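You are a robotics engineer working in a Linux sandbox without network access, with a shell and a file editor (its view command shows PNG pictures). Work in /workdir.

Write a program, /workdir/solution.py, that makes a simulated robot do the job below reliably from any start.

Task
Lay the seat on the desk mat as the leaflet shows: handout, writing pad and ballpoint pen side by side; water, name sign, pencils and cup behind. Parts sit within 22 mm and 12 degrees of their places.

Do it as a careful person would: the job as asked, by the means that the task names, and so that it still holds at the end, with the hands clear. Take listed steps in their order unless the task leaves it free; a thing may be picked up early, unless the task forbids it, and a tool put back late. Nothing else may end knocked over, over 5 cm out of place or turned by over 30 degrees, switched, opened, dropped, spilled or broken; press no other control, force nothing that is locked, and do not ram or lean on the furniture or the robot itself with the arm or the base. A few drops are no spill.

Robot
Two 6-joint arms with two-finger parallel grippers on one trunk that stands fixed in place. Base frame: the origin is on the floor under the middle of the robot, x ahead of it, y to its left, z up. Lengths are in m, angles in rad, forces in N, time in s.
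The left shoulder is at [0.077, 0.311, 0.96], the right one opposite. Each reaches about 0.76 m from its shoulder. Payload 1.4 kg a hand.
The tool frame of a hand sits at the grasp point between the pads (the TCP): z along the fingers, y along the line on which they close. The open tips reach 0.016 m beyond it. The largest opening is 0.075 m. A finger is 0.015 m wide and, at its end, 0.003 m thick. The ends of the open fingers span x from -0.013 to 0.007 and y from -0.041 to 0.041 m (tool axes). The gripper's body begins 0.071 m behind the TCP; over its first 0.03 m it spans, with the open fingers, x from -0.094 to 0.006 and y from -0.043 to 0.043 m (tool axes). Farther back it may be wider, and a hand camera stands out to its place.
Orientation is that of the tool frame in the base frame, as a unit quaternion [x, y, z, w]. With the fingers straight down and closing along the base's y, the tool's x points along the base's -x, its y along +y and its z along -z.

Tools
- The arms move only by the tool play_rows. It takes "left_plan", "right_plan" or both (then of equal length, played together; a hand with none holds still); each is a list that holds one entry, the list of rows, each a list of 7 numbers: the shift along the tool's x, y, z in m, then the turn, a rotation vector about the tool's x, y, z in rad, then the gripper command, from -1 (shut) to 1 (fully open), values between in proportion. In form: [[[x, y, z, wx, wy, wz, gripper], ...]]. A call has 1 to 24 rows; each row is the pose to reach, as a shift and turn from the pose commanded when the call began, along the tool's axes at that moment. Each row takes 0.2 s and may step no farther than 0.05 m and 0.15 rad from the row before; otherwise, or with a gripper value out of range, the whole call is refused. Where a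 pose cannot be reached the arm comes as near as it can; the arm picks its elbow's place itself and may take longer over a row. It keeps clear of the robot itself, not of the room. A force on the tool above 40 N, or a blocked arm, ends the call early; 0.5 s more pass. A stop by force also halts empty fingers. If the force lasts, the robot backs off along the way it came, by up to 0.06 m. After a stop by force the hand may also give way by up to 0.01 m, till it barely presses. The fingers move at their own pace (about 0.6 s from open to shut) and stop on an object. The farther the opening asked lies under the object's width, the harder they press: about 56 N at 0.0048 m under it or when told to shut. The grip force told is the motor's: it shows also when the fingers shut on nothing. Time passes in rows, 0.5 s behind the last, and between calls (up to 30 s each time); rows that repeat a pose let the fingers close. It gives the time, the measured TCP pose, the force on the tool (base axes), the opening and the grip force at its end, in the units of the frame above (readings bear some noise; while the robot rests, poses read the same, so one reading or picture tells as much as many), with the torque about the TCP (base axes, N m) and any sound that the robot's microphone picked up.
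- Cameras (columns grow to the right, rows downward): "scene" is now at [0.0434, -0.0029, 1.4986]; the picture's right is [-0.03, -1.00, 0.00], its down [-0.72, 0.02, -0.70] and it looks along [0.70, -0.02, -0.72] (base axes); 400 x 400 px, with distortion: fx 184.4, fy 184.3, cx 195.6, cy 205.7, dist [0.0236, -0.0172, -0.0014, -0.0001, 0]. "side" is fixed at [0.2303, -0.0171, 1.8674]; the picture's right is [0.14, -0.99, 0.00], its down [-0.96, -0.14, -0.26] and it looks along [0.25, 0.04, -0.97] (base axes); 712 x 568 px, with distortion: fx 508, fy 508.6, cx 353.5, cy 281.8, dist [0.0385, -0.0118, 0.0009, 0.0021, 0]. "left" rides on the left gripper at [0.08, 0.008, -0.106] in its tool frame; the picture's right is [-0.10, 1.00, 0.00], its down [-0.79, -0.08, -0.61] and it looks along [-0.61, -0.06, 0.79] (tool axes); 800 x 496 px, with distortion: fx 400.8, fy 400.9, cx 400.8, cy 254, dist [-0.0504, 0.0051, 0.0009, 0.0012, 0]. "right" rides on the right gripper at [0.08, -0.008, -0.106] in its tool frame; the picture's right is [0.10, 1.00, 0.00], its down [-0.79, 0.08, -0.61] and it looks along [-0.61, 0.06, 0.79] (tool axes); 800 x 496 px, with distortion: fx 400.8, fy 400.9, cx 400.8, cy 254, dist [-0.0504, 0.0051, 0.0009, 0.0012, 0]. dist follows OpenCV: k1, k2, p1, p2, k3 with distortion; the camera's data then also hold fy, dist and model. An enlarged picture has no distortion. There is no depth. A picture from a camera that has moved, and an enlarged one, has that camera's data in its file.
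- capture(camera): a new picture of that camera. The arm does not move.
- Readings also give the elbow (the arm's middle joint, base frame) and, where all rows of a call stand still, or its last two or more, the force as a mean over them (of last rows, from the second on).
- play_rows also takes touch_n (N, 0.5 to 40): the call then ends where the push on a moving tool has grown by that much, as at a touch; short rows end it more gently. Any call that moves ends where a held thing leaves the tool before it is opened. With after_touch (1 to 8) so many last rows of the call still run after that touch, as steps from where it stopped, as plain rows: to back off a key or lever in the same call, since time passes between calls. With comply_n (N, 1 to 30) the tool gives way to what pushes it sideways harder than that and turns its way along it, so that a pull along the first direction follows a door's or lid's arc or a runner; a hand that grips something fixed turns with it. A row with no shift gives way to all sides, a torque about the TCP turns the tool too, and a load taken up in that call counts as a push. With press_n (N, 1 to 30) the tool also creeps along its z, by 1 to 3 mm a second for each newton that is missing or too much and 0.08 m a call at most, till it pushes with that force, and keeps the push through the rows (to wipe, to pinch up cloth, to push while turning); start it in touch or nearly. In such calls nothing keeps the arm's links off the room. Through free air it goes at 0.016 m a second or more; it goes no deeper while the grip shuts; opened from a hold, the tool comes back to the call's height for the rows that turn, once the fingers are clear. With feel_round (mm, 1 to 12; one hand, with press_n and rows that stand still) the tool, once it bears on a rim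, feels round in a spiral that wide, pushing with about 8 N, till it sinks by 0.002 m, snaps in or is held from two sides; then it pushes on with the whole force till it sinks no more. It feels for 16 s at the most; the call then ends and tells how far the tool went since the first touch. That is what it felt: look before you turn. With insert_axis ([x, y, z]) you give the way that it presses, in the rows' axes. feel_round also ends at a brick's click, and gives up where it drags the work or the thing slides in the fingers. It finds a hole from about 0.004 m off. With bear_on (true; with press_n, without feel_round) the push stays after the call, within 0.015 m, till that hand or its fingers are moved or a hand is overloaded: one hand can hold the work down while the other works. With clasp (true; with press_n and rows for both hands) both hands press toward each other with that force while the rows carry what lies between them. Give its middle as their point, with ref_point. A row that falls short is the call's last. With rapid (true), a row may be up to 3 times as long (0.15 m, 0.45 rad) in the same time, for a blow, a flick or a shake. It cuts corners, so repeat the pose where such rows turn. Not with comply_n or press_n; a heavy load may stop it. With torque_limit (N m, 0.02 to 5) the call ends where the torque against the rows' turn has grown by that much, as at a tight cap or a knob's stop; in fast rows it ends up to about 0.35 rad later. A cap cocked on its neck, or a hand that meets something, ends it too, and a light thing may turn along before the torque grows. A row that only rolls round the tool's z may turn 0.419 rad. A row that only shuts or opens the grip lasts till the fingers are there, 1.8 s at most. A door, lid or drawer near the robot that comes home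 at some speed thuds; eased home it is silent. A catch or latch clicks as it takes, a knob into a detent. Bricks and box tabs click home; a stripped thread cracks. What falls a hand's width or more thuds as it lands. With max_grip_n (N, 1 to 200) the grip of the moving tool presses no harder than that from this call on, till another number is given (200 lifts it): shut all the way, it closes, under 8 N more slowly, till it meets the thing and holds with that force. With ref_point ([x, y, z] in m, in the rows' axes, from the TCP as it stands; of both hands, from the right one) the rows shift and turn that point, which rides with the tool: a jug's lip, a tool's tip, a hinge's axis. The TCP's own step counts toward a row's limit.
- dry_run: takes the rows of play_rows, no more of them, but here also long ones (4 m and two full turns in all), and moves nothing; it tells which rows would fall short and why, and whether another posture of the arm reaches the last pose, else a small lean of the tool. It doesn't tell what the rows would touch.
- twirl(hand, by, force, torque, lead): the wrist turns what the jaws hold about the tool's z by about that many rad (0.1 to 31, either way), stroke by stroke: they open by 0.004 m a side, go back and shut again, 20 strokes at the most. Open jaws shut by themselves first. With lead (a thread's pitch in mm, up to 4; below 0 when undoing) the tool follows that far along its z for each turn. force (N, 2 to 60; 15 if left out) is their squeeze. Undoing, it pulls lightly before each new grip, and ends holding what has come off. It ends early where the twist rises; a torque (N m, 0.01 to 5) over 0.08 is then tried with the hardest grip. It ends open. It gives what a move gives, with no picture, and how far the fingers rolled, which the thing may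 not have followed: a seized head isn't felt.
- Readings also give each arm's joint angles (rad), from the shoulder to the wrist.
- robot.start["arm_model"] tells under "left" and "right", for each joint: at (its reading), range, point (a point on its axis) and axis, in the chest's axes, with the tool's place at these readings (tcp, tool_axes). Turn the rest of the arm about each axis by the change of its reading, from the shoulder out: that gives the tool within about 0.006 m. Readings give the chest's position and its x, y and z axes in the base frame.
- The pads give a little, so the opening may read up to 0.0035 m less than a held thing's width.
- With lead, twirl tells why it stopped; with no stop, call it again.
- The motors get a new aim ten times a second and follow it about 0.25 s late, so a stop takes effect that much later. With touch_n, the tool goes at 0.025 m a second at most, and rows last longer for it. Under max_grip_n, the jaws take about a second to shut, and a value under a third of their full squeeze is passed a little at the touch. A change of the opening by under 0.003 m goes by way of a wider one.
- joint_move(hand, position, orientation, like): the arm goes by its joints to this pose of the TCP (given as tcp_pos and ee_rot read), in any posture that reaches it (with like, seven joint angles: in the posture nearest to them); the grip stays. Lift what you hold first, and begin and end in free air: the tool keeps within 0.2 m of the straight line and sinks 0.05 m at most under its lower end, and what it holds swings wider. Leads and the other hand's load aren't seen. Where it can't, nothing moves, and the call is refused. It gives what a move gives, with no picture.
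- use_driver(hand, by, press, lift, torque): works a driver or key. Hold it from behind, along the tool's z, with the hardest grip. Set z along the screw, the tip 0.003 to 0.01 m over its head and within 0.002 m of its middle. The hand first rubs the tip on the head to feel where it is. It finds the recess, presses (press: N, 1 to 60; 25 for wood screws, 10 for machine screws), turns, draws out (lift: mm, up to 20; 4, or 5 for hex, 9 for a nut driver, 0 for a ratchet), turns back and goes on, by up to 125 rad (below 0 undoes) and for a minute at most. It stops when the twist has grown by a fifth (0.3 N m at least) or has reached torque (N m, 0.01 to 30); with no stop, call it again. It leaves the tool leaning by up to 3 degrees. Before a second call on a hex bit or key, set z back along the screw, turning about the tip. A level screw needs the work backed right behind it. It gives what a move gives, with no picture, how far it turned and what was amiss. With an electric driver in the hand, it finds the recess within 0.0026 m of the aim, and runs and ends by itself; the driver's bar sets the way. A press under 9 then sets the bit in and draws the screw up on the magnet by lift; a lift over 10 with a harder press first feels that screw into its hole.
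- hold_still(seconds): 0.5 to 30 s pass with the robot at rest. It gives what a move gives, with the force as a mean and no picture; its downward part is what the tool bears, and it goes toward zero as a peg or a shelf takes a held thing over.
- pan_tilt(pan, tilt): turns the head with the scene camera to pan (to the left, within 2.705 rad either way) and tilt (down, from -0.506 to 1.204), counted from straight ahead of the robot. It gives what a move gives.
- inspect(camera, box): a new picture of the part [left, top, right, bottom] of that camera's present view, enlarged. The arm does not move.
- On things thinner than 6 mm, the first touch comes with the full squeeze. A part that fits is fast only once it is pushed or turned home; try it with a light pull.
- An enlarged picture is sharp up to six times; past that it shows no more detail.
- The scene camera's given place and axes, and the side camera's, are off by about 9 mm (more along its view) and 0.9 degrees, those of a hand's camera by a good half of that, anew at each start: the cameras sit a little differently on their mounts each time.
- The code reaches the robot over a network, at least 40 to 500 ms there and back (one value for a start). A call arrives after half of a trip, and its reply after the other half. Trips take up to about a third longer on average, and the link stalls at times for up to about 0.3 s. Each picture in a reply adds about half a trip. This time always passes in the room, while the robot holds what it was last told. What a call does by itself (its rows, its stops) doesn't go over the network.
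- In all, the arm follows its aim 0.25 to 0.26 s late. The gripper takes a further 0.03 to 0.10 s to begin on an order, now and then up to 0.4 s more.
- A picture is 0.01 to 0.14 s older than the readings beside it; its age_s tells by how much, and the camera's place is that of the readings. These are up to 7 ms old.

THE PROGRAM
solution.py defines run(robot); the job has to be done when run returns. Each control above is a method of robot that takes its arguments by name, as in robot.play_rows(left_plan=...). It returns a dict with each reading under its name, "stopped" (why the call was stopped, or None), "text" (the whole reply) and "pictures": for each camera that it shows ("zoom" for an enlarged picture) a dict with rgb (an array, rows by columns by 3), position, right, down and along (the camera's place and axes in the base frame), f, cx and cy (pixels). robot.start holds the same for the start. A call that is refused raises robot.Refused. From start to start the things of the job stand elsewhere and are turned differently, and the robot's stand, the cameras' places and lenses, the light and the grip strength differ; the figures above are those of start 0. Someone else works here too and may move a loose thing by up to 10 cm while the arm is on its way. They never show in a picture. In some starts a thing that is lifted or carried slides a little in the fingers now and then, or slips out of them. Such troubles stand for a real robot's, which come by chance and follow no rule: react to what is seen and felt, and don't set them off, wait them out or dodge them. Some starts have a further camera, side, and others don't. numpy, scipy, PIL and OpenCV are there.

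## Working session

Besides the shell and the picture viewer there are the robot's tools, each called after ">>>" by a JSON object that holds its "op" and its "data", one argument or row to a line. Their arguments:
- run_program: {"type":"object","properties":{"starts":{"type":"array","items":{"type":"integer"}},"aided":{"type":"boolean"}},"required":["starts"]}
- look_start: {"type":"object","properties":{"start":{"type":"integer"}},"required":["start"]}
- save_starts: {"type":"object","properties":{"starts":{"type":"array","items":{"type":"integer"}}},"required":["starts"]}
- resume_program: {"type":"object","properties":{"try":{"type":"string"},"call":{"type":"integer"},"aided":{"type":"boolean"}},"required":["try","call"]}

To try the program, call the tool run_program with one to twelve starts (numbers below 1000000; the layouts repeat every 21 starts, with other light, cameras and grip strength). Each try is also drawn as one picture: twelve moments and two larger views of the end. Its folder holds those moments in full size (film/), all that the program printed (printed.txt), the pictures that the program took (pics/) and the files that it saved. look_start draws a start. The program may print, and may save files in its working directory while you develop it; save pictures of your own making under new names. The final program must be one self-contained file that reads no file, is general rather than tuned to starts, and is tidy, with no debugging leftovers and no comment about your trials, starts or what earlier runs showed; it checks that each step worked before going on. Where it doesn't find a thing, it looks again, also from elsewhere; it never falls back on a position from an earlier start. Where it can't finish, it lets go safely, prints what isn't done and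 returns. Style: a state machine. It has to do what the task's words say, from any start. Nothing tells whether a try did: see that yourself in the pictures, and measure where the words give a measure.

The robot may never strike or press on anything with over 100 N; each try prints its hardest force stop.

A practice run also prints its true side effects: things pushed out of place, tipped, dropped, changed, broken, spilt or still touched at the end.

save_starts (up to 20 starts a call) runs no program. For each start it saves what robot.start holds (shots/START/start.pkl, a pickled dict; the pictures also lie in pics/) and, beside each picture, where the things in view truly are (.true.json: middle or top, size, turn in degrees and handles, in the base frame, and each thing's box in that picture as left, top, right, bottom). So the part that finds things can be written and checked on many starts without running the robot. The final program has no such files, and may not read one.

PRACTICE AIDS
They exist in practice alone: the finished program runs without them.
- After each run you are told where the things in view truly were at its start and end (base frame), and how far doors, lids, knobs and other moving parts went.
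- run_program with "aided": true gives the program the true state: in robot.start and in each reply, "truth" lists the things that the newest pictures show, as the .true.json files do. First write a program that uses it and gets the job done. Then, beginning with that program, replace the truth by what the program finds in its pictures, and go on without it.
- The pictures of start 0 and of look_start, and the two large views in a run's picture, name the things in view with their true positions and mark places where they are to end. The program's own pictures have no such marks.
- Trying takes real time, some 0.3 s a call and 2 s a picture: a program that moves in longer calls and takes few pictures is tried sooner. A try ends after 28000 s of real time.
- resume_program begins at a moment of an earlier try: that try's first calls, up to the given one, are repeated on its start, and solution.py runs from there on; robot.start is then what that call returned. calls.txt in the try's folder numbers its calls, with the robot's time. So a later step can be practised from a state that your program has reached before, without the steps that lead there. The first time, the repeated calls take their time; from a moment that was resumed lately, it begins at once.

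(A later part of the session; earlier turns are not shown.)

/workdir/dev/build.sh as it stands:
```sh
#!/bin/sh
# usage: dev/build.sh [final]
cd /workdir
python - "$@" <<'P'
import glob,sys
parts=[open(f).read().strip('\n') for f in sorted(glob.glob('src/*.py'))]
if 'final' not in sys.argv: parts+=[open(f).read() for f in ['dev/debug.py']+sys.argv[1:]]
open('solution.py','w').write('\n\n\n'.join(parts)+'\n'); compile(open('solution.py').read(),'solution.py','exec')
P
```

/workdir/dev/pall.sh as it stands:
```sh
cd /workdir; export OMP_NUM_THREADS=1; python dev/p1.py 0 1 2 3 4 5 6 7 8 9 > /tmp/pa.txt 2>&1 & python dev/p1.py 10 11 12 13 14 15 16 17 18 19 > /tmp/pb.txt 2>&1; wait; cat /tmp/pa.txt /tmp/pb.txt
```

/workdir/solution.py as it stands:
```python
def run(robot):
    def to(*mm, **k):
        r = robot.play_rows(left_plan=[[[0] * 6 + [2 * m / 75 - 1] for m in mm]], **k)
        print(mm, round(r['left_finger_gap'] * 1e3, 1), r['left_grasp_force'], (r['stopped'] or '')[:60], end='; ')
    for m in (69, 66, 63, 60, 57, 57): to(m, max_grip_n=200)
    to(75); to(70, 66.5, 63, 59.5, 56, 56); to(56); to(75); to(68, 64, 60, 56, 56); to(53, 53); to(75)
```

```bash
cd /workdir && cat src/30_vision.py
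```

```text
# ---------------------------------------------------------------- fitting shapes to pictures

TABLE_GREY = 150.0
BLACK_LEVEL = 12.0


def colour_match(pixels, colours):
    """How well (0 to 1) pixels of a View lie within the ranges of these colour numbers."""
    red, green, blue = np.moveaxis(pixels, -1, 0)
    ranges = COLOUR_RANGES[colours]
    miss = 0
    for k, (value, soft) in enumerate((((red + green + blue) / 3, 0.25), (red - green, 0.06), (blue - green, 0.06))):
        miss = np.maximum(miss, np.maximum(ranges[..., k, 0] - value, value - ranges[..., k, 1]) / soft)
    return np.nan_to_num(np.clip(1 - miss, 0, 1))


class View:
    """A picture with its camera's pose in the world; pixels are logarithms of the colour over the table's."""

    def __init__(self, picture, camera, table_colour=TABLE_GREY, blockers=()):
        balanced = picture["rgb"] * np.float32(TABLE_GREY / table_colour)
        self.image = np.log((balanced + BLACK_LEVEL) / (TABLE_GREY + BLACK_LEVEL)).astype(np.float32)
        self.camera, self.blockers = camera, list(blockers)
        self.focal = np.array([picture["f"], picture.get("fy", picture["f"])])
        self.centre = np.array([picture["cx"], picture["cy"]]) - 0.5
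        self.dist = np.array(picture.get("dist", np.zeros(5)), float)
        self.size = np.array(self.image.shape[1::-1])

    @property
    def eye(self):
        return self.camera[:3, 3]

    def project(self, points):
        local = (points - self.eye) @ self.camera[:3, :3]
        depth = np.maximum(local[..., 2], 1e-3)
        x, y = local[..., 0] / depth, local[..., 1] / depth
        if self.dist.any():
            k1, k2, p1, p2, k3 = self.dist
            x, y = np.clip(x, -4, 4), np.clip(y, -4, 4)
            r = np.minimum(x * x + y * y, 2.5)
            scale = 1 + r * (k1 + r * (k2 + r * k3))
            x, y = (x * scale + 2 * p1 * x * y + p2 * (r + 2 * x * x),
                    y * scale + 2 * p2 * x * y + p1 * (r + 2 * y * y))
        return np.stack([x, y], -1) * self.focal + self.centre

    def sample(self, pixels):
        """Colours at pixels (..., 2); NaN outside the picture."""
        flat = pixels.reshape(-1, 2).astype(np.float32)
        rows = np.pad(flat, ((0, 1024 - len(flat) % 1024), (0, 0))).reshape(-1, 1024, 2)
        values = cv2.remap(self.image, rows, None, cv2.INTER_LINEAR, borderValue=(np.nan,) * 3)
        return values.reshape(-1, 3)[:len(flat)].reshape(pixels.shape[:-1] + (3,))

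    def without(self, solids):
        """The view with these solids painted out."""
        covered = np.zeros(self.image.shape[:2], np.uint8)
        for solid in solids:
            corners = np.clip(self.project(solid.corners), -5000, 5000).astype(np.int32)
            cv2.fillConvexPoly(covered, cv2.convexHull(corners), 1)
        view = copy.copy(self)
        view.image = np.where(covered[..., None], np.float32(np.nan), self.image)
        return view

    def sees(self, points, solids=()):
        pixels = self.project(points)
        seen = np.all((pixels > 3) & (pixels < self.size - 4), axis=1)
        for solid in itertools.chain(self.blockers, solids):
            seen[seen] = ~solid.hides(points[seen], self.eye)
        return seen


class Outline:
    """The edge points of a shape that a view shows, and the picture's edges across them."""

    def __init__(self, shape, T, view, others):
        to_eye = carry(inv(T), view.eye) - shape.edge
        front_a, front_b = (np.sum(to_eye * face, 1) > 0 for face in (shape.face_a, shape.face_b))
        chosen = np.flatnonzero((front_a != front_b) | (front_a & shape.sharp))
        for skin in shape.skins:
            chosen = chosen[~skin.hides(shape.edge[chosen], carry(inv(T), view.eye))]
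        self.possible = len(chosen)
        chosen = chosen[view.sees(carry(T, shape.edge[chosen]), others)]
        self.view, self.local, self.contrast = view, shape.edge[chosen], shape.contrast
        self.rim = (front_a != front_b)[chosen]
        self.colour = np.where(self.rim, shape.edge_colour[chosen], 0)
        self.points = carry(T, self.local)
        self.pixels = view.project(self.points)
        self.scale = view.focal[0] / np.maximum((self.points - view.eye) @ view.camera[:3, 2], 0.02)
        self.along = unit(view.project(carry(T, self.local + 1e-4 * shape.tangent[chosen])) - self.pixels)
        outward = view.project(carry(T, self.local + 1e-4 * (shape.face_a + shape.face_b)[chosen])) - self.pixels
        normal = self.along[:, ::-1] * [1, -1]
        self.normal = normal * np.where(np.sum(normal * outward, 1) < 0, -1, 1)[:, None]

    def strength(self, reach):
        """Edge strength at the offsets -reach..reach (pixels), less where the colour inside is wrong."""
        steps = np.arange(-reach - 3, reach + 4)
        lines = self.pixels[:, None] + self.normal[:, None] * steps[:, None]
        profile = sum(self.view.sample(lines + side * self.along[:, None]) for side in (-1.5, 0, 1.5)) / 3
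        change = np.nan_to_num(norm(profile[:, 4:-2] - profile[:, 2:-4]))
        match = colour_match(profile, self.colour[:, None])
        inside = np.maximum(match[:, :-6], match[:, 1:-5])
        lasting = np.nan_to_num(norm(profile[:, 6:] - profile[:, :-6]))
        return np.minimum(change, 0.2 * change + lasting), 0.3 + inside * (0.7 - 0.3 * match[:, 6:])

    def spill(self):
        return colour_match(self.view.sample(self.pixels + 3 * self.normal), self.colour)[self.colour > 0]

    def slopes(self, frame):
        """Pixels that each point moves across its edge for a twist of the shape in this frame."""
        moved = carry(frame @ from_twist(1e-5 * np.eye(6)) @ inv(frame), self.points)
        return np.sum((self.view.project(moved) - self.pixels) * self.normal, -1).T / 1e-5

    def nearest_edges(self, width):
        """Offset (pixels) and contrast of the likeliest edge near each point."""
        width = np.maximum(width * self.scale, 1.5)
        reach = int(min(2 * width.max(), 30)) + 1
        change, fitting = self.strength(reach)
        before, peak, after = change[:, :-2], change[:, 1:-1], change[:, 2:]
        steps = np.arange(1 - reach, reach)
        merit = ((peak >= before) & (peak > after)) * peak / (peak + 2 * self.contrast) * fitting[:, 1:-1]
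        best = np.argmax(merit * np.exp(-0.5 * (steps / width[:, None]) ** 2), 1)
        at = np.arange(len(best)), best
        fine = 0.5 * (before[at] - after[at]) / np.minimum(before[at] - 2 * peak[at] + after[at], -1e-6)
        return steps[best] + np.clip(fine, -0.5, 0.5), np.where(merit[at] > 0, peak[at] * fitting[:, 1:-1][at], 0)


@dataclass
class Fit:
    pose: np.ndarray
    edges: float = 0.0      # share of the visible outline that lies on an edge of the picture
    colour: float = 0.0     # share of the visible surface that has the right colour
    seen: float = 0.0       # share of the edges that nothing hides
    spill: float = 0.0      # share of the visible outline beyond which the thing's colour goes on
    information: np.ndarray = None

    @property
    def quality(self):
        return self.edges * np.sqrt(self.colour) * min(1.0, self.seen / 0.25)

    @property
    def merit(self):
        """Tells the better of two fits that lie close together."""
        return self.quality - 0.6 * self.spill


def best_twist(outlines, frame, search):
    """The twist, on a grid within +-search, that lays the outlines on the most edges."""
    counts = np.where(search > 0, {1: 81, 2: 41, 3: 21}.get(np.count_nonzero(search), 11), 1)
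    twists = grid(*[np.linspace(-half, half, count) for half, count in zip(search, counts)])
    score = 0
    for outline in outlines:
        slopes = outline.slopes(frame)
        travel = np.abs(slopes) * search
        reach = int(min(travel.sum(1).max(), 150)) + 2
        change, fitting = outline.strength(reach)
        merit = change ** 2 / (change ** 2 + outline.contrast ** 2) * fitting * np.where(outline.rim, 1, 0.5)[:, None]
        blur = 2 * int(np.median(travel.max(1)) / counts.max() + 0.5) + 1
        merit = uniform_filter1d(maximum_filter1d(merit, blur, axis=1), blur + 2, axis=1)
        merit[:, [0, -1]] = 0
        some = np.arange(0, len(merit), len(merit) // 300 + 1)
        offsets = np.clip(np.rint(twists @ slopes[some].T).astype(int) + reach, 0, 2 * reach)
        score = score + merit[some, offsets].mean(1)
    return twists[np.argmax(score - 0.01 * norm(twists / np.maximum(search, 1e-9)) ** 2)]


def surface_match(shape, T, views, others):
    """How well the visible surface has its colours; each colour counts alike unless little of it shows."""
    shown, matched = np.zeros((2, len(COLOURS)))
    for view in views:
        facing = np.sum(unit(carry(inv(T), view.eye) - shape.spot) * shape.spot_normal, 1) - 0.2
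        chosen = np.flatnonzero((facing > 0) & (shape.spot_colour > 0))
        chosen = chosen[view.sees(carry(T, shape.spot[chosen]), [skin.at(T) for skin in shape.skins] + others)]
        colours = shape.spot_colour[chosen]
        match = colour_match(view.sample(view.project(carry(T, shape.spot[chosen]))), colours)
        np.add.at(shown, colours, facing[chosen])
        np.add.at(matched, colours, facing[chosen] * match)
    return float((np.sum(matched / (shown + 5)) + 0.05) / (np.sum(shown / (shown + 5)) + 0.1))


def fit_shape(shape, T, views, others, frame, search, sigma):
    """Fit a shape near pose T to the views' edges.

    search and sigma are twists in the given frame: how far to look, and how far the pose may give afterwards.
    """
    search, sigma = np.asarray(search, float), np.asarray(sigma, float)
    given = np.zeros(6)
    for width in ([None] if search.any() else []) + [2 * MM, 1.2 * MM, 0.7 * MM, 0.5 * MM]:
        outlines = [Outline(shape, T, view, others) for view in views]
        seen = max(len(outline.points) / max(outline.possible, 1) for outline in outlines)
        outlines = [outline for outline in outlines if outline.rim.sum() >= 8]
        if not outlines:
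            return Fit(T)
        if width is None:
            step = best_twist(outlines, frame, search)
        else:
            slopes = np.vstack([outline.slopes(frame) for outline in outlines])
            offset, contrast = np.hstack([outline.nearest_edges(width) for outline in outlines])
            scale = np.hstack([outline.scale for outline in outlines])
            step = np.zeros(6)
            for _ in range(5):
                miss = (offset - slopes @ step) / np.maximum(0.6 * width * scale, 0.6)
                weight = contrast ** 2 / (contrast ** 2 + 0.6 * shape.contrast ** 2) / (1 + miss ** 2) ** 2
                information = slopes.T * weight @ slopes
                step = np.linalg.solve(information + np.diag(sigma ** -2.0),
                                       slopes.T @ (weight * offset) - given / sigma ** 2)
            given += step
        T = rigid(frame @ from_twist(step) @ inv(frame) @ T)
        frame = frame @ from_twist(step)
    on_edge = (np.abs(offset - slopes @ step) < np.maximum(MM * scale, 1.6)) * np.clip(2 * contrast / shape.contrast, 0, 1)
    edges = np.average(on_edge, weights=np.hstack([outline.rim / (outline.rim.sum() + 30) for outline in outlines]))
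    spill = np.hstack([0, *(outline.spill() for outline in outlines)]).mean()
    return Fit(T, float(edges), surface_match(shape, T, views, others), seen, spill, information)


def fit_in_hand(shape, T, views, others, tool, search, sigma):
    """Fit a held shape. It may have slid or swung between the fingers, but it takes a clearly better fit to say so."""
    best = fit_shape(shape, T, views, others, tool, np.zeros(6), sigma)
    for swing in (0, -0.35, 0.35, -0.7, 0.7):
        fit = fit_shape(shape, tool @ turn("y", swing) @ inv(tool) @ T, views, others, tool, search, sigma)
        if fit.merit > best.merit + (0.03 if len(views) > 1 else 0.07) and (fit.quality > SURE or not swing):
            best = fit
        if best.quality > FOUND:
            break
    if shape is PENCIL:     # only its end tells where it is along its length
        for slid in best.pose @ pose(np.outer([0, -0.01, 0.01, -0.02, -0.03], UP)):
            fit = fit_shape(shape, slid, views, others, slid, (0, 0, 0.006, 0, 0, 0), sigma)
            if fit.merit > best.merit + 0.04:
                best = fit
    return best


def likely_poses(shape, attitude, yaws, view, lookalikes, area, count=6):
    """The poses on the table, in this attitude, at which the picture has the shape's edges and colours, and others round it."""
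    key = carry(attitude, shape.spot[shape.spot_colour == shape.key].mean(0))
    view, busy = view.without(lookalikes), copy.copy(view)
    busy.image = cv2.morphologyEx(cv2.blur(np.nan_to_num(busy.image), (3, 3)), cv2.MORPH_GRADIENT, np.ones((7, 7), np.uint8))
    step = 12 * MM if shape.radius > 0.1 else 4 * MM
    seeds = grid(*[np.arange(low, high, step) for low, high in zip(*area[:, :2])], [key[2]])
    if len(seeds) * len(yaws) > 50000:
        seeds = seeds[colour_match(view.sample(view.project(seeds)), shape.key) > 0.7]
    seeds = seeds[view.sees(seeds)]
    if not len(seeds):
        return []
    seeds = seeds[::len(seeds) * len(yaws) // 50000 + 1]
    groups = [np.flatnonzero(shape.spot_colour == colour) for colour in set(shape.spot_colour) - {0}]
    groups = [group[::len(group) // 50 + 1] for group in groups]
    corners, edges = carry(attitude, shape.corners), carry(attitude, shape.edge[::len(shape.edge) // 40 + 1]) - key
    outward = unit(ring(1, 0, 24))
    sides = ConvexHull(corners[:, :2] - key[:2]).equations
    reach = ((7 * MM - sides[:, 2]) / np.maximum(outward[:, :2] @ sides[:, :2].T, 1e-9)).min(1)
    probes = [(carry(attitude, shape.spot[group]) - key, shape.spot_normal[group] @ attitude[:3, :3].T,
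               shape.spot_colour[group], 1 / len(groups)) for group in groups]
    probes.append((outward * reach[:, None] - key[2] * UP, unit(outward * corners[:, 2].max() + 0.012 * UP),
                   shape.key, -0.4))
    scores, to_eye = np.zeros((len(yaws), len(seeds))), unit(view.eye - seeds)
    for score, R in zip(scores, turn("z", yaws)):
        for points, normals, colours, weight in probes:
            facing = to_eye @ carry(R, normals).T > 0.2
            match = colour_match(view.sample(view.project(seeds[:, None] + carry(R, points))), colours)
            score += weight * np.sum(match * facing, 1) / np.maximum(facing.sum(1), 1)
        changes = np.nan_to_num(busy.sample(view.project(seeds[:, None] + carry(R, edges)))).max(-1)
        score += 0.3 * np.clip(changes / shape.contrast - 0.4, 0, 1).mean(1)
    poses = []
    while len(poses) < count and scores.max() > 0.38:
        yaw, seed = np.unravel_index(scores.argmax(), scores.shape)
        poses.append(pose(seeds[seed]) @ turn("z", yaws[yaw]) @ pose(-key) @ attitude)
        scores[np.ix_(np.cos(yaws - yaws[yaw]) > 0.9, norm(seeds - seeds[seed]) < 0.014 + 0.1 * shape.radius)] = 0
    return poses


def turned_to_handle(T, view, others):
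    """The holder's pose, turned to where its handle shows. The outline, being mostly round, tells little of that."""
    def blueness(view, points):
        return view.sample(view.project(points)) @ [-1, 0, 1]

    yaws = np.arange(0, 360, 2) * DEG
    points = carry(T @ turn("z", yaws), HANDLE_LINE).reshape(-1, 3)
    body = max(np.median(np.nan_to_num(blueness(view, carry(T, HOLDER.spot)))), 0.3)
    likeness = np.nan_to_num(np.clip(blueness(view.without([HOLDER.skins[0].at(T)]), points) / body - 0.55, -0.15, 0.3))
    score = (likeness * view.sees(points, others)).reshape(len(yaws), -1).sum(1) + 0.1 * np.exp(-8 * np.sin(yaws / 2))
    return T @ turn("z", yaws[uniform_filter1d(score, 3, mode="wrap").argmax()])


def mat_border(offset):
    """Points all round the mat, this far outside its edge."""
    half = MAT.skins[0].high
    t = np.linspace(-0.95, 0.95, 24)
    sides = [np.c_[np.full(24, s * (half[0] + offset)), t * half[1]] for s in (-1, 1)]
    sides += [np.c_[t * half[0], np.full(24, s * (half[1] + offset))] for s in (-1, 1)]
    return np.c_[np.vstack(sides), np.full(96, half[2])]


def likeliest_mat(view, poses, offset):
    """The one of the poses at which the picture is dark inside the mat's edge and light outside."""
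    inside, outside = (view.sample(view.project(carry(poses, mat_border(side * offset)))).mean(-1) for side in (-1, 1))
    return poses[np.argmax(np.nan_to_num(np.clip(outside - inside, -0.2, 0.6)).sum(1))]


def locate_camera(view, others, slack):
    """Correct the view's camera pose, which may be turned by up to slack, on the mat's edges."""
    plain = copy.copy(view)     # without the mat's thin light seam, which would pass for its edge
    opened = cv2.morphologyEx(np.nan_to_num(view.image, nan=9), cv2.MORPH_OPEN, np.ones((5, 5), np.uint8))
    plain.image = opened + 0 * view.image
    guess = np.eye(4)
    if slack > 2 * DEG:
        angles = np.arange(-slack, slack, 1.1 * DEG)
        twists = grid([0], [0], [0], angles, angles, angles)
        guess = likeliest_mat(view, view.camera @ from_twist(twists) @ inv(view.camera), 14 * MM)
    for search in ([0, 0, 0.012, 0.02, 0.02, 0.02], np.zeros(6)):
        fit = fit_shape(MAT, guess, [plain], others, view.camera, search, [0.008] * 3 + [0.02] * 3)
        guess = fit.pose
    view.camera = inv(fit.pose) @ view.camera
    return fit


def table_colour(picture, camera):
    """The table's red, green and blue round the mat."""
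    view = View(picture, camera)
    samples = view.sample(view.project(mat_border(15 * MM)))
    samples = samples[np.isfinite(samples[:, 0])]
    samples = samples[samples.mean(1) >= np.percentile(samples.mean(1), 30)]
    return np.exp(np.median(samples, 0)) * (TABLE_GREY + BLACK_LEVEL) - BLACK_LEVEL


def stated_camera(picture):
    axes = np.stack([picture["right"], picture["down"], picture["along"]], 1)
    return pose(picture["position"], Rotation.from_matrix(axes).as_matrix())


def stitch(tiles):
    """One picture from enlarged pictures of the same camera."""
    focal = tiles[0]["f"]
    boxes = np.array([(np.array([0, 0, *tile["rgb"].shape[1::-1]]) - [tile["cx"], tile["cy"]] * 2) * focal / tile["f"]
                      for tile in tiles])
    corner = boxes[:, :2].min(0)
    width, height = np.ceil(boxes[:, 2:].max(0) - corner).astype(int)
    whole = np.full((height, width, 3), np.nan, np.float32)
    for tile, place in zip(tiles, boxes):
        scale = focal / tile["f"]
        warp = np.c_[scale * np.eye(2), place[:2] - corner + (scale - 1) / 2]
        part = cv2.warpAffine(tile["rgb"].astype(np.float32), warp, (width, height), borderValue=(np.nan,) * 3)
        np.copyto(whole, part, where=np.isfinite(part))
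    return {"rgb": whole, "f": focal, "cx": -corner[0], "cy": -corner[1]}
```

```bash
cd /workdir && cat dev/debug.py; ps aux | grep rp.py | head; cat dev/p1.py; cat dev/p4.py
```

```text
# ---- development only
import pickle as _pickle, time as _time, traceback as _tb
np.set_printoptions(suppress=True, linewidth=200, precision=1)
class _Recorder:
    def __init__(s, robot):
        s.r, s.Refused, s.start, s.log, s.t = robot, robot.Refused, robot.start, [], 0
        s.keep('start', {}, robot.start)
    def keep(s, name, kw, reply):
        if isinstance(reply, dict):
            s.t = reply.get('time', s.t)
            reply = dict(reply, pictures={k: {a: b for a, b in p.items() if a != 'rgb'} for k, p in reply.get('pictures', {}).items()})
        s.log.append((name, kw, reply))
    def __getattr__(s, name):
        def call(**kw):
            try: reply = getattr(s.r, name)(**kw)
            except s.Refused as e:
                s.keep(name, kw, str(e)); raise
            s.keep(name, kw, reply); return reply
        return call
_R = [None]
_LOG = []
import builtins as _b
def print(*a):
    _LOG.append(' '.join(map(str, a)))
def _mm(T): return (to_twist(T) * [1e3, 1e3, 1e3, 57.3, 57.3, 57.3]).round(1)
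def _desc(T): return f'h{np.degrees(np.arctan2(-T[0,1],T[1,1])):.0f}t{np.degrees(np.arccos(-T[2,2])):.0f}'
def _wrap(state):
    name = state.name.lower(); f = getattr(Job, name)
    def g(self):
        m = self.step; x = ''
        if name == 'push': x = f'{m.thing.name} {m.arm.name} {_desc(m.start)} {(m.start[:3,3]*1e3).round()}>{(m.end[:3,3]*1e3).round()} from {_mm(m.thing.pose)}'
        if name == 'carry': x = f'gap {m.arm.gap*1e3:.1f}'
        if name == 'search': x = ' '.join(t.name for t in self.wanted)
        if name == 'pick': x = f'{m.thing.name} {m.arm.name} {_desc(m.start.pose@m.hold)}>{_desc(m.end.pose@m.hold)} {m.end.kind.name} {(m.start.pose[:3,3]*1e3).round()}>{(m.end.pose[:3,3]*1e3).round()}'
        if name == 'choose':
            x = ' '.join('unseen:' + t.name for t in self.unseen)
            if isinstance(m, Move) and m.thing.pose is not None: x += f' off {((m.thing.middle - carry(tipped_up(m.end.pose, -LAY_ANGLE) if m.thing.is_sheet else m.end.pose, m.thing.shape.middle)) * 1e3).round()} {bool(m.thing.berth)}'
        if x or name not in ('look', 'choose', 'withdraw'): print(f'#{len(_R[0].log)} t{_R[0].t:.0f} {name} {x}')
        return f(self)
    setattr(Job, name, g)
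for _s in State:
    if _s is not State.DONE: _wrap(_s)
_SHAPES = {id(v): k for k, v in list(globals().items()) if isinstance(v, Shape)}
_HOOK = [None]
def _logged(f):
    def _fit(shape, T, views, others, frame, search, sigma):
        fit = f(shape, T, views, others, frame, search, sigma)
        who = _tb.extract_stack(limit=2)[0].name
        who = who.replace('<genexpr>', 'sight')
        if who not in ('fit', 'locate_camera', 'fit_in_hand'):
            print(f'  #{len(_R[0].log)} {who} {_SHAPES.get(id(shape))} {fit.edges*100:.0f}/{fit.colour*100:.0f}/{fit.seen*100:.0f}', *_mm(inv(frame) @ fit.pose @ inv(T) @ frame).round().astype(int))
            if _HOOK[0]: _HOOK[0](who, shape, T, views, others, frame, search, sigma, fit)
        return fit
    return _fit
fit_shape, fit_in_hand = _logged(fit_shape), _logged(fit_in_hand)
_lag = Arm.lag.fget
def _l(self):
    print('   lag', _tb.extract_stack(limit=2)[0].name, *((self.tool - self.tool_at(self.aim))[:3, 3] * 1e3).round(1)); return _lag(self)
Arm.lag = property(_l)
_update = Calibration.update
def _u(self):
    n = _update(self)
    if _tb.extract_stack(limit=2)[0].name == 'is_sound': print('   agree', n, 'of', len(self.sightings), self.arm.offset * 1e3)
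    return n
Calibration.update = _u
def run(robot):
    _R[0] = _Recorder(robot); _R.append(Job(_R[0]))
    try: _R[1].run()
    except Exception: print(_tb.format_exc())
    finally:
        if type(robot).__name__ != 'Replay': 
            _pickle.dump(_R[0].log, open('record.pkl', 'wb')); open('log.txt', 'w').write('\n'.join(_LOG) + '\n')
            _b.print(sum(' recover' in l for l in _LOG), 'setbacks;', _LOG[-1][-200:])
        else: _b.print('\n'.join(_LOG))
agent    10559  0.0  0.0   3528  2412 ?        S    23:21   0:00 xargs -P2 -n1 python dev/rp.py
agent    10795  0.0  0.0   4320  2616 ?        S    23:29   0:00 grep rp.py
from t8 import *
class R: pass
def setup(s):
    r=R(); r.start=pickle.load(open(f'shots/{s}/start.pkl','rb')); Tr,m=truth(s); arms=[Arm(r,h) for h in('left','right')]; W=World()
    for a in arms: a.foot=pose(-m)@a.foot_on_robot; a.q=REST.copy()
    for t in W.things:
        n=NM.get(t.name,t.name); T=nominal(n,Tr,m)[1]
        if t.stock: t.berth=t.stock[n=='pencil2']; t.pose=t.berth.pose
        else: t.pose=W.rested(t,T)
    W.bare_spots=grid(np.arange(-0.14, 0.04, 0.03), np.arange(-0.6, -0.48, 0.03), [0])
    return W,arms,Planner(W,arms,pose(-m)),m
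def desc(T): return f'h{np.degrees(np.arctan2(-T[0,1],T[1,1])):.0f}t{np.degrees(np.arccos(-T[2,2])):.0f}'
def play(W,arms,P,tag):
    todo=list(W.parts); out=f'== {tag} '; t0=time.time(); foot=W.parts[3]
    for it in range(40):
        if not todo: break
        mv=P.next_step(todo); t=mv.thing if mv else todo[0]; n=NM.get(t.name,t.name)
        if not mv:
            out+=f'**{n} FAIL** '; t.pose=t.final_pose; t.berth=t.seats[0] if t.seats else None; todo.remove(t); continue
        if isinstance(mv,Push):
            out+=f'PUSH {n}:{mv.arm.name[0].upper()} {desc(mv.start)} | '
            if mv.opening: W.parts[4].pose=W.parts[4].final_pose; t.pose=t.place; todo.remove(t)
            else: t.pose=W.rested(t,pose(t.pose[:3,3]+.3*(mv.end-mv.start)[:3,3])@turn('z',np.arctan2(-mv.start[0,1],mv.start[1,1])))
            continue
        a=mv.arm; A,B=mv.start.pose@mv.hold,mv.end.pose@mv.hold
        try:
            k=len(P.route(a,a.solve(hovering(A)),hand_balls(mv.grips.opening),P.obstacles(a),False)); a.q=a.solve(raised(A,mv.start.lift))
            t1=time.time(); k=P.route(a,a.solve(raised(B,mv.end.lift)),np.vstack([hand_balls(mv.grips.width[1]),np.c_[carry(inv(mv.hold),t.shape.cloud),np.zeros(len(t.shape.cloud))]]),P.obstacles(a,t),True)
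            if os.environ.get('R'): print(n,'%.1fs'%(time.time()-t1),*['(%.0f,%.0f,%.0f t%.0f)'%(*(carry(T,t.shape.middle)[:2]*1e3),carry(T,t.shape.corners)[:,2].min()*1e3,np.degrees(np.arccos(min(1,T[2,2])))) for T in a.tool_at(np.vstack([a.q,k]))@inv(mv.hold)])
            k=len(k)
        except Setback: k='NOROUTE'
        a.q=REST.copy(); t.pose,t.berth=mv.end.pose,mv.end.berth; lean=np.degrees(np.arccos(min(1,t.pose[2,2])))
        if t.is_sheet: t.pose=tipped_up(t.pose,-LAY_ANGLE)
        if t is foot: t.pose=W.rested(t,t.pose@at(0,-11*np.sin(lean*DEG),0))
        w=((t.pose[:2,3]-(t.place[:2,3] if mv.end.kind is Kind.PLACE and not t.seats else 0))*1e3).round().astype(int)
        out+=f'{n}:{a.name[0].upper()}'+(f' {desc(A)}>{desc(B)}' if os.environ.get('V') else '')+('' if mv.end.kind is Kind.PLACE else ' '+mv.end.kind.name)+(f' {w[0]},{w[1]}' if w.any() and not t.berth else '')+(f' y{np.degrees(yaw_of(t.pose))%180-90:.0f}' if n=='foot' and mv.end.kind is Kind.PLACE else '')+(f' lean{lean:.0f}' if n in('foot','plate') and lean>1 else '')+(f' {k}' if k=='NOROUTE' else '')+' | '
        if mv.end.kind is Kind.PLACE:
            todo.remove(t)
            if n=='plate' and not foot.is_within(*SQUARELY): todo.insert(0,foot)
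    return out+f'{round(time.time()-t0)} s'
if __name__=='__main__':
  for s in map(int,sys.argv[1:]):
    W,arms,P,m=setup(s); print(play(W,arms,P,f'{s} {m[:2]}'),flush=True)
"""p4.py partindex attitudeindex [layouts]: can the planner recover the part when it lies somewhere on its way?"""
from p1 import *
k,ai=map(int,sys.argv[1:3]); rng=np.random.default_rng(k); res=[]; t0=time.time()
for s in list(map(int,sys.argv[3:])) or range(20):
  rng=np.random.default_rng(100*k+s)
  for rep in range(int(os.environ.get('N',2))):
    W,arms,P,m=setup(s); t=W.parts[k]
    for p in W.parts[:k]:
        p.berth=W.vacant(p.seats,p)[0] if p.seats else None; p.pose=p.berth.pose if p.berth else p.place
    for p in W.parts[k+1:]:
        if not p.berth and clearance(carry(p.pose,p.shape.cloud),0,W.solids(p,*W.supports))<.005:
            p.pose=min(P.free_spots(p,W.parts,[]),key=lambda x:x.cost).pose
    a,b=t.middle,t.final_pose[:3,3]
    for _ in range(200):
        c=a+(b-a)*rng.random()+rng.normal(0,.035,3)-[.03,0,0]
        T=W.rested(t,pose(c*[1,1,0])@turn('z',rng.uniform(0,7))@t.standing(t.attitudes[ai]))
        if clearance(carry(T,t.shape.edge),0,[x for x in W.solids(t)+KEEP_OUT if x.high[2]>FLOOR_TOP])>.002 and c[0]>-.17: break
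    t.pose,t.berth=T,None; t.has_fallen=True; out=f'{s} {m[0]:.2f} at {(t.middle[:2]*1e3).round()} {np.degrees(yaw_of(T,2 if abs(T[2,2])<.5 else 0)):.0f}: '; ok=False
    for it in range(7):
        mv=P.next_step(W.parts[k:])
        if not mv: break
        u=mv.thing
        if isinstance(mv,Push):
            out+=f'PUSH {desc(mv.start)} | '; ax=np.ptp(u.shape.corners,axis=0).argmax(); d=(np.arctan2(-mv.start[0,1],mv.start[1,1])-yaw_of(u.pose,ax)+np.pi/2)%np.pi-np.pi/2
            u.pose=W.rested(u,pose(u.middle+.3*(mv.end-mv.start)[:3,3])@turn('z',d)@pose(-u.middle)@u.pose); continue
        out+=f'{"" if u is t else u.name} {mv.arm.name[0]} {desc(mv.start.pose@mv.hold)}s{abs((mv.start.pose@mv.hold)[2,1])*57:.0f}>{desc(mv.end.pose@mv.hold)} | '; u.pose,u.berth=mv.end.pose,mv.end.berth
        if not u.berth: u.pose=W.rested(u,u.pose)
        if u is t and mv.end.kind is Kind.PLACE: ok=True; break
    res.append(ok)
    if not ok or os.environ.get('V'): print(out,'' if ok else 'FAIL ease %.1f'%P.ease(t,[]),flush=True)
print(t.name,sum(res),'of',len(res),round(time.time()-t0),'s')
```

```bash
cd /workdir && sh dev/build.sh && (R=1 nohup sh dev/pall.sh > /tmp/pall8.txt 2>&1 &) ; sleep 1; wc -l solution.py
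```

```text
2336 solution.py
```

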